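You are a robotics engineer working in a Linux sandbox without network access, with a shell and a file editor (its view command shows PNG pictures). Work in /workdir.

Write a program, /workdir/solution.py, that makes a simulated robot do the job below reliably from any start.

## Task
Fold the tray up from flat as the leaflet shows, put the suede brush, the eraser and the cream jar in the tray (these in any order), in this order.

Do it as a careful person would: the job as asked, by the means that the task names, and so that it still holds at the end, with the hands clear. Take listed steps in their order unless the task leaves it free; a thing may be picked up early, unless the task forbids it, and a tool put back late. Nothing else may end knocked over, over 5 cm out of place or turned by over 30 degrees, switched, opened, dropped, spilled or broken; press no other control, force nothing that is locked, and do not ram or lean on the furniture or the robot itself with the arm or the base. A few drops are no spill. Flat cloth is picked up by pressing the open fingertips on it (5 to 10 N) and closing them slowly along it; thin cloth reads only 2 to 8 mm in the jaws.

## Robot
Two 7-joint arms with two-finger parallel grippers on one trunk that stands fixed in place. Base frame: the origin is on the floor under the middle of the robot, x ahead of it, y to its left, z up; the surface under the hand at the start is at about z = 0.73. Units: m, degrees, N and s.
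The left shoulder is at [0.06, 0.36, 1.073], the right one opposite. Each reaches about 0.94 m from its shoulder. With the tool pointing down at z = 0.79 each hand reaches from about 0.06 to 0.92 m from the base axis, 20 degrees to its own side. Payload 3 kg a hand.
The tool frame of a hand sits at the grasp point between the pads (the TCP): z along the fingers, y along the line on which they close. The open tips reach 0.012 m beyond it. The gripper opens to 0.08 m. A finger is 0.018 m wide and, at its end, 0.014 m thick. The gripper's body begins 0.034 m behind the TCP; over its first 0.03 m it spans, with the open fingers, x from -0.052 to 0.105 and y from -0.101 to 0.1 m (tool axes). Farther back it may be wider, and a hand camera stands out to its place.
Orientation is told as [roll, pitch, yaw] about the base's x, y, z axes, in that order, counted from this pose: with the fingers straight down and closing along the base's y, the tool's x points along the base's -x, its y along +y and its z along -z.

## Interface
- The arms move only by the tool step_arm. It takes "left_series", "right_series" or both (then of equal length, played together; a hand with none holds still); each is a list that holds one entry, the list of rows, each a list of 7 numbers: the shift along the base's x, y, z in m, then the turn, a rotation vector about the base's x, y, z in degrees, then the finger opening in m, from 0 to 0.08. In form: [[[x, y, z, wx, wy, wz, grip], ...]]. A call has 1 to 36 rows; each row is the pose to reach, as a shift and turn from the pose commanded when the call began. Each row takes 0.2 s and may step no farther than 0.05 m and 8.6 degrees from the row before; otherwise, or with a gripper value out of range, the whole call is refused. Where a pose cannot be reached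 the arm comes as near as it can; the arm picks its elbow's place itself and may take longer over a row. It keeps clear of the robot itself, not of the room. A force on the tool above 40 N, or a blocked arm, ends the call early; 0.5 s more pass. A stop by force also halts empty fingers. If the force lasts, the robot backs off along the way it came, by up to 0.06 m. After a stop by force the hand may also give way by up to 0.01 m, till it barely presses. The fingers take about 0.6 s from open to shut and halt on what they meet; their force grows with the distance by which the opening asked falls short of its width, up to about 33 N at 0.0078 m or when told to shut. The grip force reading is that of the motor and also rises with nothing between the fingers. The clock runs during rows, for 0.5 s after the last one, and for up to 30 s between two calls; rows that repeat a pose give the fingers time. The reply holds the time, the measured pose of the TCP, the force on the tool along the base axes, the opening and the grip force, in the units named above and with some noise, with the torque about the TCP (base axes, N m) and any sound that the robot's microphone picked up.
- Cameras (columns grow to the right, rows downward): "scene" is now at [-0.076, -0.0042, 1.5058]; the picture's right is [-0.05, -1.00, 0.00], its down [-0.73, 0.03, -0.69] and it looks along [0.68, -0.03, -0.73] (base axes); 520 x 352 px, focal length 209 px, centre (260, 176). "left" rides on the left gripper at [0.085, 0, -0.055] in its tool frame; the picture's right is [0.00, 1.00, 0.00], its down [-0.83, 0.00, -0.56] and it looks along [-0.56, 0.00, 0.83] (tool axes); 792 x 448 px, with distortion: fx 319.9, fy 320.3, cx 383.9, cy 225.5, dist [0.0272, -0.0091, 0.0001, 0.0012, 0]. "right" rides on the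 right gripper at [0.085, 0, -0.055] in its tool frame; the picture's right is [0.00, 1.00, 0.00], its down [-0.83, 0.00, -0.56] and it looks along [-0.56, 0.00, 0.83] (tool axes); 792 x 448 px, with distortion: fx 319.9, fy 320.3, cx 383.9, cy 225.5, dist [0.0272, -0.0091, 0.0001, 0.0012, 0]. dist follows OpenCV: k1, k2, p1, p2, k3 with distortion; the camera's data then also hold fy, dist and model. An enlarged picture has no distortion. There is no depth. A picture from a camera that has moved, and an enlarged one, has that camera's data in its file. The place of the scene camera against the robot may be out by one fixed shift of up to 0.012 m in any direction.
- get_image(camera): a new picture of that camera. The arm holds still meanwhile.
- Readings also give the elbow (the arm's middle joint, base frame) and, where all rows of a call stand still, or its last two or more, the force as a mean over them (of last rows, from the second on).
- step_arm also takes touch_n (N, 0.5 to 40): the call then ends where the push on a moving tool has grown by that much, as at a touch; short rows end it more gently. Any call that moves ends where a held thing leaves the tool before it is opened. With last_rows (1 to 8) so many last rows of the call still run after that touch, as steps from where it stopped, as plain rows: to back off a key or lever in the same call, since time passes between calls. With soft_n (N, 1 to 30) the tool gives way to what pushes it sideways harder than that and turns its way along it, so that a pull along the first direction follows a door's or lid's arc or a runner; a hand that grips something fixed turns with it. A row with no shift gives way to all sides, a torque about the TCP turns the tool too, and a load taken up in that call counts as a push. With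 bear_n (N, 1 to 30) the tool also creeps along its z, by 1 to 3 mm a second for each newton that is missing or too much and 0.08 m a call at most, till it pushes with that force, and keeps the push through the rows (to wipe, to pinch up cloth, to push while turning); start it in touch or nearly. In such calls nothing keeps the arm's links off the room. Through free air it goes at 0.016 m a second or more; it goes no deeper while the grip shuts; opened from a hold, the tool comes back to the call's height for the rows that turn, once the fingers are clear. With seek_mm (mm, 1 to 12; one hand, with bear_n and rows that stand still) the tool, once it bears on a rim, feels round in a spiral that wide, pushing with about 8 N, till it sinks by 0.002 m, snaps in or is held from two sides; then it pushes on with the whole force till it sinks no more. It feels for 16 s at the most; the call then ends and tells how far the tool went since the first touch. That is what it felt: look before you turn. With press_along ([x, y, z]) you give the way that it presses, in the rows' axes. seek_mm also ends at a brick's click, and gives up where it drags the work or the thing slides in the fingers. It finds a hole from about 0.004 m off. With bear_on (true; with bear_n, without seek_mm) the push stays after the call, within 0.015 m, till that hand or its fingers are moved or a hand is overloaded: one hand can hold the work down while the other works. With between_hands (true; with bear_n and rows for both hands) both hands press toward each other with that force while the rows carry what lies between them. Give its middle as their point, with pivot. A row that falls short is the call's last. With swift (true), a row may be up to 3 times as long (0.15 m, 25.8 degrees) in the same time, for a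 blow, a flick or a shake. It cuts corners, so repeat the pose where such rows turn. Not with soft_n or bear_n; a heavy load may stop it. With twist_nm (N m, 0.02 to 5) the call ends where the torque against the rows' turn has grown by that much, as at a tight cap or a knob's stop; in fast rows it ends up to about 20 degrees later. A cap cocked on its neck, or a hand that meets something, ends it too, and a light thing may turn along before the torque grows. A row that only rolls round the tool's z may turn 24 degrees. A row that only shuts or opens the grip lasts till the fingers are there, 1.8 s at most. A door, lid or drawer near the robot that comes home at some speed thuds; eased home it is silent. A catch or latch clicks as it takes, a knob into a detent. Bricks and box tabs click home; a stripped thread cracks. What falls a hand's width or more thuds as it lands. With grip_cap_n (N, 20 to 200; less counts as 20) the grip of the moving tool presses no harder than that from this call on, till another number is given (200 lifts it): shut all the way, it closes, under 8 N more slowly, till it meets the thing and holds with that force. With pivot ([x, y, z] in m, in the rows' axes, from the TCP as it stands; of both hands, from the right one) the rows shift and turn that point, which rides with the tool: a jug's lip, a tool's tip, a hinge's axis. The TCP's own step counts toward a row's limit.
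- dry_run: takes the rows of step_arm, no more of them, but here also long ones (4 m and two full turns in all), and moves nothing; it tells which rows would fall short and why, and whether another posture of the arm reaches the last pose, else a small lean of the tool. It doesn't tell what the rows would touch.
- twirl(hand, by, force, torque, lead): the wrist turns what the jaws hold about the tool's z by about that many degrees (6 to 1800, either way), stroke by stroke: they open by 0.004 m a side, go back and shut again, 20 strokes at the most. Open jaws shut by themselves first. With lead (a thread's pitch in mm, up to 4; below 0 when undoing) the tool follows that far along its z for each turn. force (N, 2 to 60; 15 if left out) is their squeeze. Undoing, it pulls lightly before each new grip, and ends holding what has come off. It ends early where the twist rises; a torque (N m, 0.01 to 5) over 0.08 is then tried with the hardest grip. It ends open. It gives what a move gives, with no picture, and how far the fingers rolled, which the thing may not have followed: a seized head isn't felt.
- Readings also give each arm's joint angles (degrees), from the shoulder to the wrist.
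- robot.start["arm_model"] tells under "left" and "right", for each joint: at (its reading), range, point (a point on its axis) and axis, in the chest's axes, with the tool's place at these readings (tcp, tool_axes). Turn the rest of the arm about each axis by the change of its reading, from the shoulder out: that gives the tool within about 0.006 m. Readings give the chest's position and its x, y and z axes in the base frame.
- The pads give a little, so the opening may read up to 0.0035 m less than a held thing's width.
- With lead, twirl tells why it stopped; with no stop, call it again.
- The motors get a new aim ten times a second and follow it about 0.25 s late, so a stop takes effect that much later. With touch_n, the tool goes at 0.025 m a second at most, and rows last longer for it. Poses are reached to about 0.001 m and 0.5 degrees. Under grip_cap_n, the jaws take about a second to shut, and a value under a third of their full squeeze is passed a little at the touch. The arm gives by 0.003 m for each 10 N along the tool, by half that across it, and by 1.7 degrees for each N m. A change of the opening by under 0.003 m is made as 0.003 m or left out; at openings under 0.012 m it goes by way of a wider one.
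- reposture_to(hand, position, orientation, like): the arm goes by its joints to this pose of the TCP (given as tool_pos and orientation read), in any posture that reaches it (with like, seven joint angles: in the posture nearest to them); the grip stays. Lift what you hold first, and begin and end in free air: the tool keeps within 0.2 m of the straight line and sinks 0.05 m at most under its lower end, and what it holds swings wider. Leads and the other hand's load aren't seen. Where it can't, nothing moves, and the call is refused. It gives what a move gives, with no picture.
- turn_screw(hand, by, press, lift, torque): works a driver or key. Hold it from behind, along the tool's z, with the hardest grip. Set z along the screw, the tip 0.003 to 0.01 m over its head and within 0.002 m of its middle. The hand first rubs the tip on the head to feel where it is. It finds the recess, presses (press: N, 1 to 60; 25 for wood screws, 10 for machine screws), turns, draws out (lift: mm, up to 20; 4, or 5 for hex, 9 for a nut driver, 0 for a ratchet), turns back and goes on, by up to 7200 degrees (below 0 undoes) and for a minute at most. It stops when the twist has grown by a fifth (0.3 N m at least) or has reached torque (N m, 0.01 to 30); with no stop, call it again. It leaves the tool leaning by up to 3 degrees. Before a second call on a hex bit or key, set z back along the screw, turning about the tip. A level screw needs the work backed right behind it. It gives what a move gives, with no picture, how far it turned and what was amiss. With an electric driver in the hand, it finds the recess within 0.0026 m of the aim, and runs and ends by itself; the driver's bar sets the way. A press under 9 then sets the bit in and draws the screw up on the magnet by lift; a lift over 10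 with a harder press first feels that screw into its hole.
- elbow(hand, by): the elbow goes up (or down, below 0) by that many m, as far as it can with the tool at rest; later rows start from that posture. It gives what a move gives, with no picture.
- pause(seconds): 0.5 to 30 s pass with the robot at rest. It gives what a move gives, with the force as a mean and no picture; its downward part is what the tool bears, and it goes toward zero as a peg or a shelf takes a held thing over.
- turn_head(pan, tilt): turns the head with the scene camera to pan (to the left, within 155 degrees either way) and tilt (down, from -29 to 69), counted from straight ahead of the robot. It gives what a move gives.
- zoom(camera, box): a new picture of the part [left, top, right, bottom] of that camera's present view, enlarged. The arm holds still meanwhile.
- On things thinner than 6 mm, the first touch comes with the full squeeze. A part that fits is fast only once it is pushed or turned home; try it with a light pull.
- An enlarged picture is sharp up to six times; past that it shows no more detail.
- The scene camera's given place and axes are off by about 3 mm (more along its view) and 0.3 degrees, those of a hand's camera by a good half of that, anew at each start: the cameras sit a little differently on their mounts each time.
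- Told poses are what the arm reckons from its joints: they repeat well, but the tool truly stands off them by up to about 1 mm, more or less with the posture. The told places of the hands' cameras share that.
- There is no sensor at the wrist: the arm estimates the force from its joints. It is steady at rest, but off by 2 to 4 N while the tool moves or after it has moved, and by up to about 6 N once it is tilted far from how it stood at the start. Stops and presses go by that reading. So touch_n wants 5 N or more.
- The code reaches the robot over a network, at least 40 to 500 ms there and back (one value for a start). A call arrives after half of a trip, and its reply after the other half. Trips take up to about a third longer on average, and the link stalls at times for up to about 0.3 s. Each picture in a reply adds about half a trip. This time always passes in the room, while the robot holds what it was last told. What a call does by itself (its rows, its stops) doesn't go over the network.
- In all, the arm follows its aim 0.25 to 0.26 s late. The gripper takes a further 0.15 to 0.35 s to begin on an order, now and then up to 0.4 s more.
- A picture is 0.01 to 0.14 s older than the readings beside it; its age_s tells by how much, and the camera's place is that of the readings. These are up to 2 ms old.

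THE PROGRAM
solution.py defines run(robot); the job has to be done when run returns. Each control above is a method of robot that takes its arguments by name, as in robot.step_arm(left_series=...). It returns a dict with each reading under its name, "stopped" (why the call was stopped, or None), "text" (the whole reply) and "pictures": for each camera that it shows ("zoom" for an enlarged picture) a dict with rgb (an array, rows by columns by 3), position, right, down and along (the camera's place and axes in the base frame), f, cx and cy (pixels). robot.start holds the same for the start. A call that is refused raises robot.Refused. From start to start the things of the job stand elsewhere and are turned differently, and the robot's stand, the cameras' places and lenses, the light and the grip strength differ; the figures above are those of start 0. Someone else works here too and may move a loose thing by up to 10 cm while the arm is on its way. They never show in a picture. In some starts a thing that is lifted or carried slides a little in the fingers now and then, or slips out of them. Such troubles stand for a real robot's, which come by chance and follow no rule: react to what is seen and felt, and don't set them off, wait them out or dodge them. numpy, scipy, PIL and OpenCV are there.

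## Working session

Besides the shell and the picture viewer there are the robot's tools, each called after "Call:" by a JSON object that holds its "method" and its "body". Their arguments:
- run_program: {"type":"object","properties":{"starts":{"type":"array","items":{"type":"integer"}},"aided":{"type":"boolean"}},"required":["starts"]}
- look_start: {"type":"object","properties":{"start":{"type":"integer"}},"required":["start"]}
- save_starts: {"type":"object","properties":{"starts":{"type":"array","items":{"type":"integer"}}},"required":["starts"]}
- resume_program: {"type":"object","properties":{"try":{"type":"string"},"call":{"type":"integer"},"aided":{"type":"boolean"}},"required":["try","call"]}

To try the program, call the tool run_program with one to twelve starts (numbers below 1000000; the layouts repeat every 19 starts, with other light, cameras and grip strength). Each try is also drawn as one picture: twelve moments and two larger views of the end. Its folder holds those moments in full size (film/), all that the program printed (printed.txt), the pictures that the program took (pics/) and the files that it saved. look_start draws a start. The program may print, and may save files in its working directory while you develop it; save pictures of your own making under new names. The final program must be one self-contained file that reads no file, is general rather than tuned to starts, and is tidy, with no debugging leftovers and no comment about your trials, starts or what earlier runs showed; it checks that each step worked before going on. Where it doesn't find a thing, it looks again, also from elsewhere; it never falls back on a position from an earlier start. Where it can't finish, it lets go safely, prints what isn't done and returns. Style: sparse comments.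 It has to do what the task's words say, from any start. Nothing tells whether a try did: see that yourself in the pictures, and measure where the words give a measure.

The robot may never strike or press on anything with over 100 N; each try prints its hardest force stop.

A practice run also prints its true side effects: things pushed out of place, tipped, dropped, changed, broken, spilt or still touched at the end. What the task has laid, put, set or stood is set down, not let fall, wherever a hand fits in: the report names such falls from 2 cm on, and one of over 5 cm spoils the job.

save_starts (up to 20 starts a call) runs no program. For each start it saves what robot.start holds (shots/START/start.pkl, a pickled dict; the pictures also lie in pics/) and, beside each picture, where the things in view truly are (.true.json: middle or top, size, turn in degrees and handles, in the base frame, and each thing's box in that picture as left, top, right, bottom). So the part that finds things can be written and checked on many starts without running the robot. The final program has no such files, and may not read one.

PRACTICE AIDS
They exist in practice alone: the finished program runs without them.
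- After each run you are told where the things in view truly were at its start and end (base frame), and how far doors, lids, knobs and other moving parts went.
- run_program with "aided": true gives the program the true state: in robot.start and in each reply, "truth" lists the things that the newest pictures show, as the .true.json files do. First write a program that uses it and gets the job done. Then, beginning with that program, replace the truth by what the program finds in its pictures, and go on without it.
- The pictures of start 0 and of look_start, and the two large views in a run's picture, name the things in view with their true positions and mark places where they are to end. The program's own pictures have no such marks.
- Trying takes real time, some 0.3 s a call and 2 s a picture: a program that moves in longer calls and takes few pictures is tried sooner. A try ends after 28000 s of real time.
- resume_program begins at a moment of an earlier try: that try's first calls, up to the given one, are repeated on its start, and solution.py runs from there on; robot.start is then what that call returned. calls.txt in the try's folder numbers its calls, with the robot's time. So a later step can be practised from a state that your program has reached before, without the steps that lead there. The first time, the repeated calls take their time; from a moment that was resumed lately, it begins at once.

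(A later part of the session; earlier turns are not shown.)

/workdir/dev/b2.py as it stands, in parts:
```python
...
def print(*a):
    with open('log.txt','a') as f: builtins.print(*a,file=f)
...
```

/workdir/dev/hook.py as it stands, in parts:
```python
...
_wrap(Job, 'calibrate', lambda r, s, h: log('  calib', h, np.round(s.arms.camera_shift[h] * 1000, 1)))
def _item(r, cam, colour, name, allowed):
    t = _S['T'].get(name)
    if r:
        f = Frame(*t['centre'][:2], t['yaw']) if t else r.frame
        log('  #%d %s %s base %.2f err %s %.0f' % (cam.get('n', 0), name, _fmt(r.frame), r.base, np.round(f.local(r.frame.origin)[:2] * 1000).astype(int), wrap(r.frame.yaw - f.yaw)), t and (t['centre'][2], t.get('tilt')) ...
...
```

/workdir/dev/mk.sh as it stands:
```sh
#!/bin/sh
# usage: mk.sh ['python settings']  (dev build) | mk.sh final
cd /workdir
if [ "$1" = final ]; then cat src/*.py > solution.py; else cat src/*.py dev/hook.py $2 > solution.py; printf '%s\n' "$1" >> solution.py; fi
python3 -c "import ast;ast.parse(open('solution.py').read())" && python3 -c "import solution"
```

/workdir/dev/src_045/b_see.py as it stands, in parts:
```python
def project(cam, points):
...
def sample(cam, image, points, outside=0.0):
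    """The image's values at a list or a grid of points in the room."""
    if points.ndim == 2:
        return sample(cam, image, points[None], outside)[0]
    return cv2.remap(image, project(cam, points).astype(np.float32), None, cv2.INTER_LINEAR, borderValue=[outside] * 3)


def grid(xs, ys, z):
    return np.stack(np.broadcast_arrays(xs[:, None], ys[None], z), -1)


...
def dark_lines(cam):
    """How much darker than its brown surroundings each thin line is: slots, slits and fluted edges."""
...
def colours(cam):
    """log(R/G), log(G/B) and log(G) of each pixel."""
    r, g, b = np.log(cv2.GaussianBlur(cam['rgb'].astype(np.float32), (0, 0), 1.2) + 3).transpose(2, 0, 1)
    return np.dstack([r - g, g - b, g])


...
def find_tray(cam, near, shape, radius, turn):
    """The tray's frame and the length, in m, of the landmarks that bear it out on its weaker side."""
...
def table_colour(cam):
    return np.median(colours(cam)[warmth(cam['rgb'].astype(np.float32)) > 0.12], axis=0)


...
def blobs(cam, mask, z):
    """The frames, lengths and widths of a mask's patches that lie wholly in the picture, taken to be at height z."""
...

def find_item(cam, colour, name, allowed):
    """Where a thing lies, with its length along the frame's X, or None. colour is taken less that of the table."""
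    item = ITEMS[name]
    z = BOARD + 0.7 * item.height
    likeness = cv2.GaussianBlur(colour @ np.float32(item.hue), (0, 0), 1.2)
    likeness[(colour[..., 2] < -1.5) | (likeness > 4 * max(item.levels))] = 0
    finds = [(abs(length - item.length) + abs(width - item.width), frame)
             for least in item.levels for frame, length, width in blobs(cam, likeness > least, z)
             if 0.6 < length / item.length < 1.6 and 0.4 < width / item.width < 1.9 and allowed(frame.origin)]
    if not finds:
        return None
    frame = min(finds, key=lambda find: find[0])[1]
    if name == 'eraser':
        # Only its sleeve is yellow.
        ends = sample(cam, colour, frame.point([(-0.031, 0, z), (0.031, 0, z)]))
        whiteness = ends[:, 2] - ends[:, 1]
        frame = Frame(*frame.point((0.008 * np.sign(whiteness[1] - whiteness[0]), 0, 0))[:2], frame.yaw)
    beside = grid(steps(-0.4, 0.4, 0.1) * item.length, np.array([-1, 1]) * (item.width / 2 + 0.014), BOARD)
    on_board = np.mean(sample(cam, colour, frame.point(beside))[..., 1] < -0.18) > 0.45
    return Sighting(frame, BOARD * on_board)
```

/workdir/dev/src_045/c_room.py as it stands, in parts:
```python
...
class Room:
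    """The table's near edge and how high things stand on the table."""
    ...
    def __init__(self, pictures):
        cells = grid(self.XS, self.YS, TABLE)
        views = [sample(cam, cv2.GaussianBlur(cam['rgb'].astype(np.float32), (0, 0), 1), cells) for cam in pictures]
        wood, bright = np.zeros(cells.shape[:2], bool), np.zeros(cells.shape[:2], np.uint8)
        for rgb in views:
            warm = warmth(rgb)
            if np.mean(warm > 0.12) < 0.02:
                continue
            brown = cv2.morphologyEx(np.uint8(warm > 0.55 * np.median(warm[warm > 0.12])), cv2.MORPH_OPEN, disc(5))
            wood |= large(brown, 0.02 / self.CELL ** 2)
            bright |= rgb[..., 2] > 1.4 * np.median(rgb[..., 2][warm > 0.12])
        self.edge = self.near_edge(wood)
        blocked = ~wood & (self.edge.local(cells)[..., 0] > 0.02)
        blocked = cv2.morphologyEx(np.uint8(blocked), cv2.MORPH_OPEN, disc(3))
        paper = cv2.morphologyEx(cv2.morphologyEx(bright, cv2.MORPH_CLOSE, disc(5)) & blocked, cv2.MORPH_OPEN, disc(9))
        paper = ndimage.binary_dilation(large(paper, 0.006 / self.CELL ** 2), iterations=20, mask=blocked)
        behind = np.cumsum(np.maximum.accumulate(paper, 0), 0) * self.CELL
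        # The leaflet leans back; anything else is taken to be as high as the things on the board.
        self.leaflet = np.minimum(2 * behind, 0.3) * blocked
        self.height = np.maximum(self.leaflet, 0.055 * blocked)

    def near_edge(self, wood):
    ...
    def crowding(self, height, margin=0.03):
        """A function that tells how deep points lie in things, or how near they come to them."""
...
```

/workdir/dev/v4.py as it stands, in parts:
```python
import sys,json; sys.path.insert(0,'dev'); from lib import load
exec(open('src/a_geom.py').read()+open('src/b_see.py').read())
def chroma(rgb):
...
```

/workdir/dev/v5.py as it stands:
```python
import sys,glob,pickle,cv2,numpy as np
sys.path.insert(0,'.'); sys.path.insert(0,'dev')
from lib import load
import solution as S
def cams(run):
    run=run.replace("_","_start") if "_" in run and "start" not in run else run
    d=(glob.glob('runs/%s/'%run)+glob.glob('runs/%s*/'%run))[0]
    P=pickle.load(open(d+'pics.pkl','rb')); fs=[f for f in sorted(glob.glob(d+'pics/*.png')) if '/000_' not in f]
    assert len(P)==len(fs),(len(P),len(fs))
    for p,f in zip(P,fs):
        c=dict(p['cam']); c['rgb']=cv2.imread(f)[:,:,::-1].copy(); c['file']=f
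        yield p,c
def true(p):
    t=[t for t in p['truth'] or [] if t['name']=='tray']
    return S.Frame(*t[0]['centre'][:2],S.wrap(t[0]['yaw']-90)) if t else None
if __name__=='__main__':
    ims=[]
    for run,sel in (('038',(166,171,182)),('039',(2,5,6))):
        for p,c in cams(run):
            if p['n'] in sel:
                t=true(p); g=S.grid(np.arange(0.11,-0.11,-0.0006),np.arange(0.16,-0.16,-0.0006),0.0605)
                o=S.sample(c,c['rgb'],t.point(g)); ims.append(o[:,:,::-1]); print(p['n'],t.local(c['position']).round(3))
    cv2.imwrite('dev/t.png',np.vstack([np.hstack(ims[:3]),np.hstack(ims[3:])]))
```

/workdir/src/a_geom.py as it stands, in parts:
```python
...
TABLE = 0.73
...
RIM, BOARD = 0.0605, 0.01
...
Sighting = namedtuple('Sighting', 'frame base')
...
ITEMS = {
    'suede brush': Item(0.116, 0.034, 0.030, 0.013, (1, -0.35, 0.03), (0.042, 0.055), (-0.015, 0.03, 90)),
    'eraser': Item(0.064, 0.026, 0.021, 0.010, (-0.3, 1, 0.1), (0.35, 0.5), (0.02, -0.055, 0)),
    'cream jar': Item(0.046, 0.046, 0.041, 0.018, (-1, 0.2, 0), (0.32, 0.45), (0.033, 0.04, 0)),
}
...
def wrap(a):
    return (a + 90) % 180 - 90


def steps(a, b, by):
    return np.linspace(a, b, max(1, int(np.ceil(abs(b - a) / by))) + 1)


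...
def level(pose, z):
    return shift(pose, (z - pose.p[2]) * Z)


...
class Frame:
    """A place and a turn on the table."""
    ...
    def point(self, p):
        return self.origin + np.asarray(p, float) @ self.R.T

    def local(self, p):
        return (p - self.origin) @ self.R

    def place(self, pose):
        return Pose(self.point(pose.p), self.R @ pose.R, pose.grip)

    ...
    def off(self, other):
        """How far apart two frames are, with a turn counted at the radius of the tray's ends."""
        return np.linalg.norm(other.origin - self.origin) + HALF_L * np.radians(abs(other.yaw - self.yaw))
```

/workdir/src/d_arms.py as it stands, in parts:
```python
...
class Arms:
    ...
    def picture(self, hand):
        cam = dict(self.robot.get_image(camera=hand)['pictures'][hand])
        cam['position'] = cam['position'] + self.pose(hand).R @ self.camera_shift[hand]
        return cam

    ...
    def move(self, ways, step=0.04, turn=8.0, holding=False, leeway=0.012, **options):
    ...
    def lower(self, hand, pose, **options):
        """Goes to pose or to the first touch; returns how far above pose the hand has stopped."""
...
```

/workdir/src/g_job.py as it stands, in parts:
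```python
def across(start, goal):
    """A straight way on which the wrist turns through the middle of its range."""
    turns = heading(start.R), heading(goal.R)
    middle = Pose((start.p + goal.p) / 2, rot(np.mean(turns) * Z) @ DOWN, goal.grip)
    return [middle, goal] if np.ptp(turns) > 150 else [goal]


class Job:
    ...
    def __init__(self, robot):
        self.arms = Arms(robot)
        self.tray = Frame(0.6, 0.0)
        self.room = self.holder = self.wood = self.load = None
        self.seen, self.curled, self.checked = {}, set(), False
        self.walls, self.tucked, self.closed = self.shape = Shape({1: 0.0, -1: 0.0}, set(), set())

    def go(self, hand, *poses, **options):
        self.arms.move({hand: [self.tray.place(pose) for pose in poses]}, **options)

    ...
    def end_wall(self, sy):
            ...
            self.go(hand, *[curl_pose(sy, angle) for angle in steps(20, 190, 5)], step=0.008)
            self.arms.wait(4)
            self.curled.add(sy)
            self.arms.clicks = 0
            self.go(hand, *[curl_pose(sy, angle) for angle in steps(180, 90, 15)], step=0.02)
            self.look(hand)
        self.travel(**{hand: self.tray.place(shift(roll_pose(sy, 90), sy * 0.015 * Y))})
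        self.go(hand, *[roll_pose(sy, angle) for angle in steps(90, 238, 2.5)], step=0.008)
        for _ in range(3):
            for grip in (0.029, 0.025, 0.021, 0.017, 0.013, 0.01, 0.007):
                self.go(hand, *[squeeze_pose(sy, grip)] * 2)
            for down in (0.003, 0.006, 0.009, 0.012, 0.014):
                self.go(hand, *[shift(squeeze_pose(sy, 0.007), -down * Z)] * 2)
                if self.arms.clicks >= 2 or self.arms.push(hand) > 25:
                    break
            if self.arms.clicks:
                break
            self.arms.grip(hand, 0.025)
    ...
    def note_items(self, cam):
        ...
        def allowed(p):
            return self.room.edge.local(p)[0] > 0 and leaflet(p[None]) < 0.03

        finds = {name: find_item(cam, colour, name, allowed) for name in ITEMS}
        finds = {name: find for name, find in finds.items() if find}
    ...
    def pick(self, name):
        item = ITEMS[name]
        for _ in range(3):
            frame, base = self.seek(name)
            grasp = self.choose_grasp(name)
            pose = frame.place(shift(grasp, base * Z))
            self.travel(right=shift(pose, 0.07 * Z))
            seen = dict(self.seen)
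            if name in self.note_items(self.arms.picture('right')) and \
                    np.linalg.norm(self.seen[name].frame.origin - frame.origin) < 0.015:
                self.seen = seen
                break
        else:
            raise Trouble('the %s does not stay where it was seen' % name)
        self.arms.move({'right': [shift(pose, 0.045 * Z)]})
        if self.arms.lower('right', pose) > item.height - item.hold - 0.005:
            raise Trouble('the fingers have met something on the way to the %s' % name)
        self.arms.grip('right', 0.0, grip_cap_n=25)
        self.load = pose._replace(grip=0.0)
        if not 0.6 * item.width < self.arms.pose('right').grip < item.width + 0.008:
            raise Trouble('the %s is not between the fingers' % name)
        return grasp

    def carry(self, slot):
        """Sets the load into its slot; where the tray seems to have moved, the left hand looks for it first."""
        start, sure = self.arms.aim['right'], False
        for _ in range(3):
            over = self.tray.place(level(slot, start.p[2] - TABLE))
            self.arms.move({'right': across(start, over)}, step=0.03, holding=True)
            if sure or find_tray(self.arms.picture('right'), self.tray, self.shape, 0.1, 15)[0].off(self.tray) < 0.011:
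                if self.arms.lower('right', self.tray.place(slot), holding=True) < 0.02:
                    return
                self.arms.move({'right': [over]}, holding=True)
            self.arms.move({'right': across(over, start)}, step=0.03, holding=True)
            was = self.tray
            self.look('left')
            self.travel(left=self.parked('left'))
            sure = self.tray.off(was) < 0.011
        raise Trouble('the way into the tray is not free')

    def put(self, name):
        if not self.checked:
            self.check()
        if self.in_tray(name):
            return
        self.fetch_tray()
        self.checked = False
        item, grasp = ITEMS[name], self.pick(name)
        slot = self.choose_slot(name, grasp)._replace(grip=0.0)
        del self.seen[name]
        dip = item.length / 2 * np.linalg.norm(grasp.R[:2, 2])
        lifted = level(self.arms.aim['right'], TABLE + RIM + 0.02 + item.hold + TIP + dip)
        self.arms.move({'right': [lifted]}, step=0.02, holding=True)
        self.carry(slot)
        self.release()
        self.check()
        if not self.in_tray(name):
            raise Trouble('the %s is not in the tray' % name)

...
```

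```bash
cd /workdir && python3 - <<'EOF'
import re
p='src/b_see.py'; s=open(p).read()
old=s[s.index("def find_item("):]
new='''def underside(cam, colour, name):
    """A mask of what may be a thing on its back: the brush shows its bristles, the others are white."""
    if name == 'suede brush':
        return cv2.GaussianBlur(dark_lines(cam), (0, 0), 0.003 * cam['f'] / (cam['position'][2] - TABLE - 0.03)) > 0.5
    return (colour[..., 0] < -0.1) & (colour[..., 1] < -0.17) & (colour[..., 2] > 0.15)


def find_item(cam, colour, name, allowed, tumbled):
    """Where a thing lies, with its length along the frame's X, or None. colour is taken less that of the table."""
    item = ITEMS[name]
    z = BOARD + 0.7 * item.height

    def best(masks, lengths, widths):
        finds = [(abs(length - item.length) + abs(width - item.width), frame)
                 for mask in masks for frame, length, width in blobs(cam, mask, z)
                 if lengths[0] < length / item.length < lengths[1] and widths[0] < width / item.width < widths[1]
                 and allowed(frame.origin)]
        return min(finds, key=lambda find: find[0], default=(0, None))[1]

    likeness = cv2.GaussianBlur(colour @ np.float32(item.hue), (0, 0), 1.2)
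    likeness[(colour[..., 2] < -1.5) | (likeness > 4 * max(item.levels))] = 0
    frame = best([likeness > least for least in item.levels], (0.6, 1.6), (0.4, 1.9))
    if frame and name == 'eraser':
        # Only its sleeve is yellow.
        ends = sample(cam, colour, frame.point([(-0.031, 0, z), (0.031, 0, z)]))
        whiteness = ends[:, 2] - ends[:, 1]
        frame = Frame(*frame.point((0.008 * np.sign(whiteness[1] - whiteness[0]), 0, 0))[:2], frame.yaw)
    if not frame and tumbled:
        frame = best([underside(cam, colour, name) | (likeness > max(item.levels))], (0.8, 1.4), (0.75, 1.4))
    if not frame:
        return None
    beside = grid(steps(-0.4, 0.4, 0.1) * item.length, np.array([-1, 1]) * (item.width / 2 + 0.014), BOARD)
    on_board = np.mean(sample(cam, colour, frame.point(beside))[..., 1] < -0.18) > 0.45
    return Sighting(frame, BOARD * on_board)


'''
s=s.replace(old,new); open(p,'w').write(s)

p='src/c_room.py'; s=open(p).read()
s=s.replace("""        self.edge = self.near_edge(wood)
""","""        self.edge = self.near_edge(wood)
        self.span = self.YS[wood.any(0)][[0, -1]]
""")
open(p,'w').write(s)

p='src/g_job.py'; s=open(p).read()
s=s.replace("self.seen, self.curled, self.checked = {}, set(), False","self.seen, self.curled, self.lifted, self.checked = {}, set(), set(), False")
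s=s.replace("""            return self.room.edge.local(p)[0] > 0 and leaflet(p[None]) < 0.03

        finds = {name: find_item(cam, colour, name, allowed) for name in ITEMS}""","""            on_table = self.room.edge.local(p)[0] > 0 and self.room.span[0] < p[1] < self.room.span[1]
            return on_table and leaflet(p[None]) < 0.03

        finds = {name: find_item(cam, colour, name, allowed, name in self.lifted) for name in ITEMS}""")
s=s.replace("""        del self.seen[name]
        dip =""","""        del self.seen[name]
        self.lifted.add(name)
        dip =""")
old=s[s.index("        for _ in range(3):\n            over = self.tray.place(level(slot"):s.index("            was = self.tray\n")]
new="""        over = level(slot, start.p[2] - TABLE)
        middle = over._replace(p=np.array([-0.008, 0, over.p[2]]))
        for _ in range(3):
            self.arms.move({'right': across(start, self.tray.place(middle))}, step=0.03, holding=True)
            if sure or find_tray(self.arms.picture('right'), self.tray, self.shape, 0.1, 15)[0].off(self.tray) < 0.011:
                self.go('right', over, holding=True)
                if self.arms.lower('right', self.tray.place(slot), holding=True) < 0.02:
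                    return
                self.go('right', over, holding=True)
            self.arms.move({'right': across(self.arms.aim['right'], start)}, step=0.03, holding=True)
"""
s=s.replace(old,new)
open(p,'w').write(s)

p='dev/hook.py'; s=open(p).read()
s=s.replace("def _item(r, cam, colour, name, allowed):","def _item(r, cam, colour, name, allowed, tumbled):")
open(p,'w').write(s)
EOF
sh dev/mk.sh "STRICT=False; VERBOSE=('end_wall','long_wall','ears','put','prepare','fetch_tray')"
cat > dev/v15.py <<'EOF'
import sys; sys.path.insert(0,'dev')
from v5 import *
# item finder with the underside fallback on all right-camera pictures of the item stage
for run in sys.argv[1:]:
    L=list(cams(run)); wood=S.table_colour(L[1][1]); room=S.Room([c for p,c in L[:4]]); leaflet=room.crowding(room.leaflet,0.01)
    def allowed(p): return room.edge.local(p)[0]>0 and room.span[0]<p[1]<room.span[1] and leaflet(p[None])<0.03
    last={}
    print(run,'span',room.span)
    for p,c in L:
        for t in p['truth'] or []: last[t['name']]=t
        if 'right' not in c['file'] or len(p.get('closed',(1,2)))<2 or p['n']<8: continue
        col=S.colours(c)-wood
        for name in S.ITEMS:
            a=S.find_item.__closure__[2].cell_contents if False else None
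            f=[x.cell_contents for x in S.find_item.__closure__ if getattr(x.cell_contents,'__name__','')=='find_item'][0]
            r0=f(c,col,name,allowed,False)
            if r0: continue
            r=f(c,col,name,allowed,True); T=last.get(name)
            if r:
                g=S.Frame(*T['centre'][:2],T['yaw']); print('  ',p['n'],name,'fallback err',(g.local(r.frame.origin)[:2]*1000).round(),round(S.wrap(r.frame.yaw-g.yaw)),'base',r.base,'tilt',T.get('tilt'),'z',T['centre'][2])
            elif any(t['name']==name for t in p['truth'] or []) and T['centre'][2]<0.78:
                px=S.project(c,np.array(T['centre']))
                if 80<px[0]<712 and 50<px[1]<270: print('  ',p['n'],name,'MISS',px.round(),'tilt',T.get('tilt'))
EOF
python3 dev/v15.py 049_34 047_22 047_35 047_13
```

```text
049_34 span [-0.528  0.768]
   34 suede brush MISS [514. 151.] tilt 180
   34 cream jar fallback err [1. 3.] 25 base 0.0 tilt 180 z 0.75
   36 suede brush fallback err [0. 3.] -1 base 0.0 tilt 180 z 0.745
   38 cream jar fallback err [1. 2.] 7 base 0.0 tilt 180 z 0.75
   40 cream jar fallback err [1. 3.] 2 base 0.0 tilt 180 z 0.75
   66 suede brush MISS [514. 150.] tilt 180
   66 cream jar fallback err [1. 3.] -2 base 0.0 tilt 88 z 0.753
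   68 suede brush fallback err [-0.  3.] -1 base 0.0 tilt 180 z 0.745
   72 suede brush fallback err [-7. 11.] 0 base 0.0 tilt 180 z 0.745
   95 suede brush MISS [514. 150.] tilt 180
   97 suede brush fallback err [0. 3.] -1 base 0.0 tilt 180 z 0.745
047_22 span [-0.428  0.868]
   265 cream jar fallback err [347. -18.] 70 base 0.0 tilt 0 z 0.76
   292 eraser fallback err [5. 0.] 1 base 0.0 tilt 180 z 0.74
   294 eraser fallback err [-1. -2.] -3 base 0.0 tilt 180 z 0.74
   298 eraser fallback err [120. 158.] 9 base 0.01 tilt 180 z 0.74
   300 eraser fallback err [-1. -4.] -2 base 0.0 tilt 180 z 0.74
   302 eraser fallback err [-4. -2.] -3 base 0.0 tilt 180 z 0.74
   306 eraser fallback err [ 4. -0.] 1 base 0.0 tilt 180 z 0.74
   308 eraser fallback err [-1. -2.] -3 base 0.0 tilt 180 z 0.74
   312 eraser fallback err [120. 158.] 10 base 0.01 tilt 180 z 0.74
   314 eraser fallback err [-2. -4.] -3 base 0.0 tilt 180 z 0.74
   320 eraser fallback err [ 4. -1.] 0 base 0.0 tilt 180 z 0.74
   322 eraser fallback err [-1. -1.] 1 base 0.0 tilt 180 z 0.74
   326 eraser fallback err [121. 158.] 9 base 0.01 tilt 180 z 0.74
   328 eraser fallback err [-1. -4.] -3 base 0.0 tilt 180 z 0.74
   334 eraser fallback err [ 4. -1.] 0 base 0.0 tilt 180 z 0.74
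   336 eraser fallback err [-1. -3.] -3 base 0.0 tilt 180 z 0.74
   340 eraser fallback err [120. 158.] 9 base 0.01 tilt 180 z 0.74
   342 eraser fallback err [-1. -4.] -3 base 0.0 tilt 180 z 0.74
   344 eraser fallback err [-3. -1.] -3 base 0.0 tilt 180 z 0.74
047_35 span [-0.428  0.856]
   240 cream jar fallback err [-292. -543.] 24 base 0.01 tilt 0 z 0.76
047_13 span [-0.376  0.896]
   329 cream jar fallback err [149. 159.] -65 base 0.0 tilt 0 z 0.76
```

```bash
cd /workdir && python3 - <<'EOF'
p='src/g_job.py'; s=open(p).read()
s=s.replace("""        finds = {name: find_item(cam, colour, name, allowed, name in self.lifted) for name in ITEMS}""","""        finds = {name: find_item(cam, colour, name, allowed, name in self.lifted - set(self.seen)) for name in ITEMS}""")
s=s.replace("""            seen = dict(self.seen)
            if name in""","""            seen = dict(self.seen)
            del self.seen[name]
            if name in""")
open(p,'w').write(s)
EOF
sh dev/mk.sh "STRICT=False; VERBOSE=('end_wall','long_wall','ears','put','prepare','fetch_tray')"
```

```text
(no output)
```

Call:
{"method": "run_program", "body": {"starts": [19,56,22,13,4,35,101,102,103,104,105,106], "aided": true}}

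```text
start 19: the program ran to its end; ended at 726 s after 305 calls; force stops 0; side effects: none; picture: runs/050_start19/film.png
truly, at the start (base frame, m): tray middle [0.678, 0.26, 0.731], turned 62.0 degrees; suede brush middle [0.69, -0.142, 0.755], turned 153.0 degrees; tray inside top [0.675, 0.262, 0.733], turned 62.0 degrees; eraser middle [0.649, -0.21, 0.75], turned 142.0 degrees; cream jar middle [0.605, -0.285, 0.76], turned 149.0 degrees; tray left back ear middle [0.524, 0.181, 0.731], turned to 0.0 degrees (shut 90.0, open 0.0); tray left outer wall middle [0.612, 0.134, 0.731], turned to 0.0 degrees (shut 90.0, open 0.0); tray back wall middle [0.589, 0.307, 0.731], turned to 0.0 degrees (shut 90.0, open 0.0); tray left wall top middle [0.597, 0.105, 0.731], turned to 0.0 degrees (shut 90.0, open 0.0); small black work board middle [0.652, -0.206, 0.735], turned 149.0 degrees; tray left inner wall middle [0.582, 0.077, 0.731], turned to 0.0 degrees (shut 90.0, open 0.0); tray left front ear middle [0.7, 0.088, 0.731], turned to 0.0 degrees (shut 90.0, open 0.0); tray front wall middle [0.767, 0.213, 0.731], turned to 0.0 degrees (shut 90.0, open 0.0); tray right back ear middle [0.657, 0.432, 0.731], turned to 0.0 degrees (shut 90.0, open 0.0); tray right outer wall middle [0.745, 0.386, 0.731], turned to 0.0 degrees (shut 90.0, open 0.0); tray right wall top middle [0.76, 0.414, 0.731], turned to 0.0 degrees (shut 90.0, open 0.0)
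truly, at the end (base frame, m): tray middle [0.58, 0.081, 0.731], turned 72.0 degrees; suede brush middle [0.574, 0.116, 0.748], turned -108.0 degrees; tray inside top [0.576, 0.083, 0.733], turned 72.0 degrees; eraser middle [0.585, 0.022, 0.743], turned 162.0 degrees; cream jar middle [0.622, 0.11, 0.753], turned 116.0 degrees; tray left wall top middle [0.545, -0.023, 0.79], turned to 88.9 degrees (shut 90.0, open 0.0); tray front wall middle [0.648, 0.059, 0.761], turned to 89.4 degrees (shut 90.0, open 0.0); tray left inner wall middle [0.547, -0.02, 0.761], turned to 90.4 degrees (shut 90.0, open 0.0); tray left outer wall middle [0.544, -0.026, 0.761], turned to 89.5 degrees (shut 90.0, open 0.0); tray left front ear middle [0.583, -0.036, 0.76], turned to 89.6 degrees (shut 90.0, open 0.0); tray back wall middle [0.512, 0.104, 0.761], turned to 89.9 degrees (shut 90.0, open 0.0); tray left back ear middle [0.508, -0.011, 0.759], turned to 89.6 degrees (shut 90.0, open 0.0); tray right wall top middle [0.615, 0.186, 0.789], turned to 90.6 degrees (shut 90.0, open 0.0); tray right inner wall middle [0.614, 0.182, 0.761], turned to 88.7 degrees (shut 90.0, open 0.0); tray right front ear middle [0.652, 0.173, 0.76], turned to 89.6 degrees (shut 90.0, open 0.0); tray right outer wall middle [0.616, 0.189, 0.761], turned to 89.5 degrees (shut 90.0, open 0.0)
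truly, parts that move: tray left back ear turns from 90 (shut) to 0 (open) degrees: 0 at the start, -68 to 151.3 on the way, 89.6 at the end; tray left outer wall turns from 90 (shut) to 0 (open) degrees: 0 at the start, 0 to 90.5 on the way, 89.5 at the end; tray back wall turns from 90 (shut) to 0 (open) degrees: 0 at the start, -0.7 to 157.7 on the way, 89.9 at the end; tray left wall top turns from 90 (shut) to 0 (open) degrees: 0 at the start, 0 to 98.6 on the way, 88.9 at the end; tray left inner wall turns from 90 (shut) to 0 (open) degrees: 0 at the start, 0 to 110.3 on the way, 90.4 at the end; tray left front ear turns from 90 (shut) to 0 (open) degrees: 0 at the start, -68 to 149.4 on the way, 89.6 at the end; tray front wall turns from 90 (shut) to 0 (open) degrees: 0 at the start, 0 to 157.6 on the way, 89.4 at the end; tray right back ear turns from 90 (shut) to 0 (open) degrees: 0 at the start, -68 to 152.9 on the way, 89.6 at the end

start 56: the program ran to its end; ended at 707 s after 317 calls; force stops 0; side effects: none; picture: runs/050_start56/film.png
truly, at the start (base frame, m): tray middle [0.627, 0.311, 0.731], turned -109.0 degrees; suede brush middle [0.667, -0.118, 0.755], turned -108.0 degrees; tray inside top [0.631, 0.309, 0.733], turned -109.0 degrees; eraser middle [0.741, -0.148, 0.75], turned -119.0 degrees; cream jar middle [0.821, -0.181, 0.76], turned -112.0 degrees; tray front wall middle [0.532, 0.343, 0.731], turned to 0.0 degrees (shut 90.0, open 0.0); tray right front ear middle [0.487, 0.209, 0.731], turned to 0.0 degrees (shut 90.0, open 0.0); small black work board middle [0.736, -0.146, 0.735], turned -112.0 degrees; tray right outer wall middle [0.581, 0.176, 0.731], turned to 0.0 degrees (shut 90.0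, open 0.0); tray right wall top middle [0.57, 0.145, 0.731], turned to 0.0 degrees (shut 90.0, open 0.0); tray left front ear middle [0.58, 0.477, 0.731], turned to 0.0 degrees (shut 90.0, open 0.0); tray right inner wall middle [0.56, 0.115, 0.731], turned to 0.0 degrees (shut 90.0, open 0.0); tray back wall middle [0.722, 0.278, 0.731], turned to 0.0 degrees (shut 90.0, open 0.0); tray left outer wall middle [0.674, 0.445, 0.731], turned to 0.0 degrees (shut 90.0, open 0.0); tray right back ear middle [0.674, 0.144, 0.731], turned to 0.0 degrees (shut 90.0, open 0.0); tray left wall top middle [0.684, 0.476, 0.731], turned to 0.0 degrees (shut 90.0, open 0.0)
truly, at the end (base frame, m): tray middle [0.531, 0.121, 0.731], turned -110.0 degrees; suede brush middle [0.526, 0.152, 0.748], turned -110.0 degrees; tray inside top [0.535, 0.119, 0.733], turned -110.0 degrees; eraser middle [0.535, 0.062, 0.743], turned 160.0 degrees; cream jar middle [0.575, 0.148, 0.753], turned -143.0 degrees; tray right wall top middle [0.494, 0.017, 0.79], turned to 88.7 degrees (shut 90.0, open 0.0); tray back wall middle [0.599, 0.096, 0.761], turned to 89.4 degrees (shut 90.0, open 0.0); tray right inner wall middle [0.495, 0.02, 0.761], turned to 90.6 degrees (shut 90.0, open 0.0); tray right outer wall middle [0.492, 0.014, 0.761], turned to 89.5 degrees (shut 90.0, open 0.0); tray front wall middle [0.464, 0.145, 0.761], turned to 90.3 degrees (shut 90.0, open 0.0); tray right front ear middle [0.457, 0.03, 0.759], turned to 89.6 degrees (shut 90.0, open 0.0); tray left wall top middle [0.568, 0.224, 0.789], turned to 90.8 degrees (shut 90.0, open 0.0); tray left inner wall middle [0.567, 0.221, 0.761], turned to 88.5 degrees (shut 90.0, open 0.0); tray left outer wall middle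 [0.57, 0.227, 0.761], turned to 89.5 degrees (shut 90.0, open 0.0); tray left front ear middle [0.532, 0.237, 0.759], turned to 89.6 degrees (shut 90.0, open 0.0); small black work board middle [0.736, -0.146, 0.735], turned -112.0 degrees
truly, parts that move: tray front wall turns from 90 (shut) to 0 (open) degrees: 0 at the start, -0.8 to 157.9 on the way, 90.3 at the end; tray right front ear turns from 90 (shut) to 0 (open) degrees: 0 at the start, -68.7 to 150.6 on the way, 89.6 at the end; tray right outer wall turns from 90 (shut) to 0 (open) degrees: 0 at the start, -2.2 to 90.5 on the way, 89.5 at the end; tray right wall top turns from 90 (shut) to 0 (open) degrees: 0 at the start, 0 to 99.7 on the way, 88.7 at the end; tray left front ear turns from 90 (shut) to 0 (open) degrees: 0 at the start, -68.7 to 154.5 on the way, 89.6 at the end; tray right inner wall turns from 90 (shut) to 0 (open) degrees: 0 at the start, 0 to 109.1 on the way, 90.6 at the end; tray back wall turns from 90 (shut) to 0 (open) degrees: 0 at the start, 0 to 157.8 on the way, 89.4 at the end; tray left outer wall turns from 90 (shut) to 0 (open) degrees: 0 at the start, 0 to 90.4 on the way, 89.5 at the end

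start 22: the program ran to its end; ended at 718 s after 314 calls; force stops 0; side effects: none; picture: runs/050_start22/film.png
truly, at the start (base frame, m): tray middle [0.501, 0.121, 0.731], turned -79.0 degrees; suede brush middle [0.686, -0.173, 0.755], turned 105.0 degrees; tray inside top [0.505, 0.122, 0.733], turned -79.0 degrees; eraser middle [0.608, -0.189, 0.75], turned 94.0 degrees; cream jar middle [0.522, -0.206, 0.76], turned 101.0 degrees; small black work board middle [0.613, -0.188, 0.735], turned 101.0 degrees; tray left back ear middle [0.571, 0.28, 0.731], turned to 0.0 degrees (shut 90.0, open 0.0); tray back wall middle [0.6, 0.14, 0.731], turned to 0.0 degrees (shut 90.0, open 0.0); tray left outer wall middle [0.473, 0.261, 0.731], turned to 0.0 degrees (shut 90.0, open 0.0); tray leaflet middle [0.779, 0.188, 0.863], turned -88.0 degrees; tray left wall top middle [0.467, 0.293, 0.731], turned to 0.0 degrees (shut 90.0, open 0.0); tray left inner wall middle [0.461, 0.324, 0.731], turned to 0.0 degrees (shut 90.0, open 0.0); tray right inner wall middle [0.541, -0.082, 0.731], turned to 0.0 degrees (shut 90.0, open 0.0); tray left front ear middle [0.376, 0.241, 0.731], turned to 0.0 degrees (shut 90.0, open 0.0); tray front wall middle [0.402, 0.101, 0.731], turned to 0.0 degrees (shut 90.0, open 0.0); tray right wall top middle [0.535, -0.051, 0.731], turned to 0.0 degrees (shut 90.0, open 0.0)
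truly, at the end (base frame, m): tray middle [0.434, 0.2, 0.731], turned -100.0 degrees; suede brush middle [0.423, 0.233, 0.748], turned 80.0 degrees; tray inside top [0.438, 0.199, 0.733], turned -100.0 degrees; eraser middle [0.446, 0.142, 0.743], turned -10.0 degrees; cream jar middle [0.473, 0.234, 0.753], turned 76.0 degrees; tray right wall top middle [0.414, 0.091, 0.79], turned to 88.6 degrees (shut 90.0, open 0.0); tray back wall middle [0.505, 0.187, 0.761], turned to 89.4 degrees (shut 90.0, open 0.0); tray right inner wall middle [0.415, 0.095, 0.761], turned to 90.7 degrees (shut 90.0, open 0.0); tray right outer wall middle [0.414, 0.088, 0.761], turned to 89.5 degrees (shut 90.0, open 0.0); tray right back ear middle [0.453, 0.084, 0.76], turned to 89.6 degrees (shut 90.0, open 0.0); tray front wall middle [0.364, 0.212, 0.761], turned to 90.2 degrees (shut 90.0, open 0.0); tray right front ear middle [0.376, 0.098, 0.759], turned to 89.6 degrees (shut 90.0, open 0.0); tray left wall top middle [0.453, 0.308, 0.789], turned to 90.7 degrees (shut 90.0, open 0.0); tray left inner wall middle [0.453, 0.305, 0.761], turned to 88.6 degrees (shut 90.0, open 0.0); tray left back ear middle [0.492, 0.301, 0.76], turned to 89.6 degrees (shut 90.0, open 0.0); tray left outer wall middle [0.454, 0.312, 0.761], turned to 89.5 degrees (shut 90.0, open 0.0)
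truly, parts that move: tray left back ear turns from 90 (shut) to 0 (open) degrees: 0 at the start, -65.2 to 150.6 on the way, 89.6 at the end; tray back wall turns from 90 (shut) to 0 (open) degrees: 0 at the start, 0 to 156.8 on the way, 89.4 at the end; tray left outer wall turns from 90 (shut) to 0 (open) degrees: 0 at the start, 0 to 90.4 on the way, 89.5 at the end; tray left wall top turns from 90 (shut) to 0 (open) degrees: 0 at the start, 0 to 99.4 on the way, 90.7 at the end; tray left inner wall turns from 90 (shut) to 0 (open) degrees: 0 at the start, 0 to 109.5 on the way, 88.6 at the end; tray right inner wall turns from 90 (shut) to 0 (open) degrees: 0 at the start, 0 to 109.3 on the way, 90.7 at the end; tray left front ear turns from 90 (shut) to 0 (open) degrees: 0 at the start, -68 to 153 on the way, 89.6 at the end; tray front wall turns from 90 (shut) to 0 (open) degrees: 0 at the start, -0.7 to 157.6 on the way, 90.2 at the end

start 13: the program ran to its end; ended at 643 s after 286 calls; force stops 0; side effects: none; picture: runs/050_start13/film.png
truly, at the start (base frame, m): tray middle [0.579, 0.316, 0.731], turned -98.0 degrees; suede brush middle [0.637, -0.214, 0.755], turned 51.0 degrees; tray inside top [0.583, 0.315, 0.733], turned -98.0 degrees; eraser middle [0.579, -0.159, 0.75], turned 40.0 degrees; cream jar middle [0.516, -0.099, 0.76], turned 47.0 degrees; tray front wall middle [0.479, 0.329, 0.731], turned to 0.0 degrees (shut 90.0, open 0.0); tray right outer wall middle [0.56, 0.175, 0.731], turned to 0.0 degrees (shut 90.0, open 0.0); tray right front ear middle [0.462, 0.188, 0.731], turned to 0.0 degrees (shut 90.0, open 0.0); tray right wall top middle [0.556, 0.143, 0.731], turned to 0.0 degrees (shut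 90.0, open 0.0); small black work board middle [0.582, -0.163, 0.735], turned 47.0 degrees; tray right inner wall middle [0.552, 0.111, 0.731], turned to 0.0 degrees (shut 90.0, open 0.0); tray back wall middle [0.679, 0.303, 0.731], turned to 0.0 degrees (shut 90.0, open 0.0); tray right back ear middle [0.659, 0.162, 0.731], turned to 0.0 degrees (shut 90.0, open 0.0); tray leaflet middle [0.833, 0.263, 0.863], turned -92.0 degrees; tray left outer wall middle [0.598, 0.457, 0.731], turned to 0.0 degrees (shut 90.0, open 0.0); tray left front ear middle [0.499, 0.47, 0.731], turned to 0.0 degrees (shut 90.0, open 0.0)
truly, at the end (base frame, m): tray middle [0.479, 0.182, 0.731], turned -108.0 degrees; suede brush middle [0.473, 0.216, 0.748], turned 72.0 degrees; tray inside top [0.483, 0.181, 0.733], turned -108.0 degrees; eraser middle [0.483, 0.123, 0.743], turned -19.0 degrees; cream jar middle [0.52, 0.212, 0.753], turned -9.0 degrees; tray right wall top middle [0.444, 0.077, 0.79], turned to 88.9 degrees (shut 90.0, open 0.0); tray back wall middle [0.547, 0.159, 0.761], turned to 89.4 degrees (shut 90.0, open 0.0); tray right inner wall middle [0.446, 0.081, 0.761], turned to 90.4 degrees (shut 90.0, open 0.0); tray right outer wall middle [0.443, 0.074, 0.761], turned to 89.5 degrees (shut 90.0, open 0.0); tray right back ear middle [0.482, 0.065, 0.76], turned to 89.6 degrees (shut 90.0, open 0.0); tray front wall middle [0.411, 0.204, 0.761], turned to 90.1 degrees (shut 90.0, open 0.0); tray right front ear middle [0.407, 0.09, 0.759], turned to 89.6 degrees (shut 90.0, open 0.0); tray left wall top middle [0.514, 0.287, 0.789], turned to 91.1 degrees (shut 90.0, open 0.0); tray left inner wall middle [0.512, 0.283, 0.761], turned to 88.2 degrees (shut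 90.0, open 0.0); tray left back ear middle [0.551, 0.274, 0.76], turned to 89.6 degrees (shut 90.0, open 0.0); tray left outer wall middle [0.515, 0.29, 0.761], turned to 89.5 degrees (shut 90.0, open 0.0)
truly, parts that move: tray front wall turns from 90 (shut) to 0 (open) degrees: 0 at the start, -0.9 to 158.3 on the way, 90.1 at the end; tray right outer wall turns from 90 (shut) to 0 (open) degrees: 0 at the start, -2.2 to 90.5 on the way, 89.5 at the end; tray right front ear turns from 90 (shut) to 0 (open) degrees: 0 at the start, -70 to 151.3 on the way, 89.6 at the end; tray right wall top turns from 90 (shut) to 0 (open) degrees: 0 at the start, 0 to 99.4 on the way, 88.9 at the end; tray right inner wall turns from 90 (shut) to 0 (open) degrees: 0 at the start, 0 to 107.6 on the way, 90.4 at the end; tray back wall turns from 90 (shut) to 0 (open) degrees: 0 at the start, 0 to 156.4 on the way, 89.4 at the end; tray right back ear turns from 90 (shut) to 0 (open) degrees: 0 at the start, -63.7 to 149.8 on the way, 89.6 at the end; tray left outer wall turns from 90 (shut) to 0 (open) degrees: 0 at the start, -0.6 to 90.4 on the way, 89.5 at the end

start 4: the program ran to its end; ended at 693 s after 338 calls; force stops 0; side effects: none; picture: runs/050_start4/film.png
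truly, at the start (base frame, m): tray middle [0.501, 0.215, 0.731], turned 78.0 degrees; suede brush middle [0.506, -0.241, 0.755], turned -106.0 degrees; tray inside top [0.497, 0.216, 0.733], turned 78.0 degrees; eraser middle [0.581, -0.268, 0.75], turned -117.0 degrees; cream jar middle [0.663, -0.298, 0.76], turned -110.0 degrees; tray front wall middle [0.6, 0.195, 0.731], turned to 0.0 degrees (shut 90.0, open 0.0); tray leaflet middle [0.808, 0.157, 0.863], turned -72.0 degrees; tray left front ear middle [0.569, 0.056, 0.731], turned to 0.0 degrees (shut 90.0, open 0.0); tray right front ear middle [0.628, 0.334, 0.731], turned to 0.0 degrees (shut 90.0, open 0.0); tray left outer wall middle [0.472, 0.076, 0.731], turned to 0.0 degrees (shut 90.0, open 0.0); tray right outer wall middle [0.531, 0.355, 0.731], turned to 0.0 degrees (shut 90.0, open 0.0); tray left wall top middle [0.465, 0.044, 0.731], turned to 0.0 degrees (shut 90.0, open 0.0); small black work board middle [0.576, -0.266, 0.735], turned -110.0 degrees; tray back wall middle [0.403, 0.236, 0.731], turned to 0.0 degrees (shut 90.0, open 0.0); tray right wall top middle [0.537, 0.387, 0.731], turned to 0.0 degrees (shut 90.0, open 0.0); tray left inner wall middle [0.459, 0.013, 0.731], turned to 0.0 degrees (shut 90.0, open 0.0)
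truly, at the end (base frame, m): tray middle [0.433, 0.195, 0.731], turned 79.0 degrees; suede brush middle [0.429, 0.186, 0.748], turned 169.0 degrees; tray inside top [0.429, 0.196, 0.733], turned 79.0 degrees; eraser middle [0.446, 0.134, 0.743], turned 172.0 degrees; cream jar middle [0.469, 0.229, 0.753], turned -121.0 degrees; tray left wall top middle [0.413, 0.087, 0.79], turned to 89.1 degrees (shut 90.0, open 0.0); tray front wall middle [0.504, 0.182, 0.761], turned to 89.4 degrees (shut 90.0, open 0.0); tray left inner wall middle [0.413, 0.09, 0.761], turned to 90.2 degrees (shut 90.0, open 0.0); tray left outer wall middle [0.412, 0.083, 0.761], turned to 89.5 degrees (shut 90.0, open 0.0); tray back wall middle [0.363, 0.208, 0.761], turned to 90.0 degrees (shut 90.0, open 0.0); tray left back ear middle [0.374, 0.094, 0.759], turned to 89.6 degrees (shut 90.0, open 0.0); tray right wall top middle [0.454, 0.303, 0.789], turned to 90.9 degrees (shut 90.0, open 0.0); tray right inner wall middle [0.453, 0.3, 0.761], turned to 88.4 degrees (shut 90.0, open 0.0); tray right outer wall middle [0.454, 0.307, 0.761], turned to 89.5 degrees (shut 90.0, open 0.0); tray right back ear middle [0.415, 0.311, 0.759], turned to 89.6 degrees (shut 90.0, open 0.0); tray leaflet middle [0.808, 0.157, 0.863], turned -72.0 degrees
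truly, parts that move: tray front wall turns from 90 (shut) to 0 (open) degrees: 0 at the start, 0 to 147.3 on the way, 89.4 at the end; tray left front ear turns from 90 (shut) to 0 (open) degrees: 0 at the start, -29.4 to 149.2 on the way, 89.6 at the end; tray right front ear turns from 90 (shut) to 0 (open) degrees: 0 at the start, -29.4 to 152.5 on the way, 89.6 at the end; tray left outer wall turns from 90 (shut) to 0 (open) degrees: 0 at the start, -2.6 to 90.5 on the way, 89.5 at the end; tray right outer wall turns from 90 (shut) to 0 (open) degrees: 0 at the start, 0 to 90.4 on the way, 89.5 at the end; tray left wall top turns from 90 (shut) to 0 (open) degrees: 0 at the start, -0.2 to 99.4 on the way, 89.1 at the end; tray back wall turns from 90 (shut) to 0 (open) degrees: 0 at the start, -0.8 to 157.3 on the way, 90 at the end; tray right wall top turns from 90 (shut) to 0 (open) degrees: 0 at the start, 0 to 99.4 on the way, 90.9 at the end

start 35: the program ran to its end; ended at 458 s after 231 calls; force stops 0; side effects: none; picture: runs/050_start35/film.png
truly, at the start (base frame, m): tray middle [0.478, 0.228, 0.731], turned -68.0 degrees; suede brush middle [0.558, -0.16, 0.755], turned -110.0 degrees; tray inside top [0.482, 0.229, 0.733], turned -68.0 degrees; eraser middle [0.631, -0.193, 0.75], turned -121.0 degrees; cream jar middle [0.711, -0.228, 0.76], turned -114.0 degrees; tray back wall middle [0.572, 0.265, 0.731], turned to 0.0 degrees (shut 90.0, open 0.0); tray left outer wall middle [0.426, 0.36, 0.731], turned to 0.0 degrees (shut 90.0, open 0.0); tray left back ear middle [0.518, 0.397, 0.731], turned to 0.0 degrees (shut 90.0, open 0.0); tray left wall top middle [0.414, 0.39, 0.731], turned to 0.0 degrees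 (shut 90.0, open 0.0); small black work board middle [0.626, -0.191, 0.735], turned -114.0 degrees; tray front wall middle [0.385, 0.19, 0.731], turned to 0.0 degrees (shut 90.0, open 0.0); tray left inner wall middle [0.402, 0.42, 0.731], turned to 0.0 degrees (shut 90.0, open 0.0); tray left front ear middle [0.334, 0.323, 0.731], turned to 0.0 degrees (shut 90.0, open 0.0); tray right outer wall middle [0.531, 0.095, 0.731], turned to 0.0 degrees (shut 90.0, open 0.0); tray right back ear middle [0.623, 0.133, 0.731], turned to 0.0 degrees (shut 90.0, open 0.0); tray leaflet middle [0.807, 0.276, 0.863], turned -76.0 degrees
truly, at the end (base frame, m): tray middle [0.452, 0.445, 0.731], turned -97.0 degrees; suede brush middle [0.558, -0.16, 0.755], turned -110.0 degrees; tray inside top [0.456, 0.444, 0.733], turned -97.0 degrees; eraser middle [0.631, -0.193, 0.75], turned -121.0 degrees; cream jar middle [0.711, -0.228, 0.76], turned -114.0 degrees; tray left front ear middle [0.427, 0.559, 0.759], turned to 89.7 degrees (shut 90.0, open 0.0); tray left inner wall middle [0.478, 0.65, 0.733], turned to 0.2 degrees (shut 90.0, open 0.0); tray left back ear middle [0.505, 0.549, 0.76], turned to 88.5 degrees (shut 90.0, open 0.0); tray left wall top middle [0.474, 0.618, 0.732], turned to 0.5 degrees (shut 90.0, open 0.0); tray left outer wall middle [0.47, 0.586, 0.732], turned to 0.6 degrees (shut 90.0, open 0.0); tray front wall middle [0.381, 0.454, 0.761], turned to 90.2 degrees (shut 90.0, open 0.0); tray back wall middle [0.523, 0.435, 0.761], turned to 89.6 degrees (shut 90.0, open 0.0); tray right inner wall middle [0.429, 0.275, 0.805], turned to 1.4 degrees (shut 90.0, open 0.0); small black work board middle [0.626, -0.191, 0.735], turned -114.0 degrees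; tray right wall top middle [0.432, 0.294, 0.779], turned to 1.3 degrees (shut 90.0, open 0.0); tray right outer wall middle [0.434, 0.314, 0.754], turned to 50.8 degrees (shut 90.0, open 0.0)
truly, parts that move: tray back wall turns from 90 (shut) to 0 (open) degrees: 0 at the start, 0 to 156.9 on the way, 89.6 at the end; tray left outer wall turns from 90 (shut) to 0 (open) degrees: 0 at the start, 0 to 6.2 on the way, 0.6 at the end; tray left back ear turns from 90 (shut) to 0 (open) degrees: 0 at the start, -65.4 to 150.1 on the way, 88.5 at the end; tray left wall top turns from 90 (shut) to 0 (open) degrees: 0 at the start, 0 to 0.5 on the way, 0.5 at the end; tray front wall turns from 90 (shut) to 0 (open) degrees: 0 at the start, -0.7 to 157.9 on the way, 90.2 at the end; tray left inner wall turns from 90 (shut) to 0 (open) degrees: 0 at the start, 0 to 0.2 on the way, 0.2 at the end; tray left front ear turns from 90 (shut) to 0 (open) degrees: 0 at the start, -68.7 to 152.4 on the way, 89.7 at the end; tray right outer wall turns from 90 (shut) to 0 (open) degrees: 0 at the start, -0.5 to 90.4 on the way, 50.8 at the end
Not done: the right end wall, the left end wall, setting it ready, and filling the tray (the tray is not in view).

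start 101: the program ran to its end; ended at 655 s after 299 calls; force stops 0; side effects: none; picture: runs/050_start101/film.png
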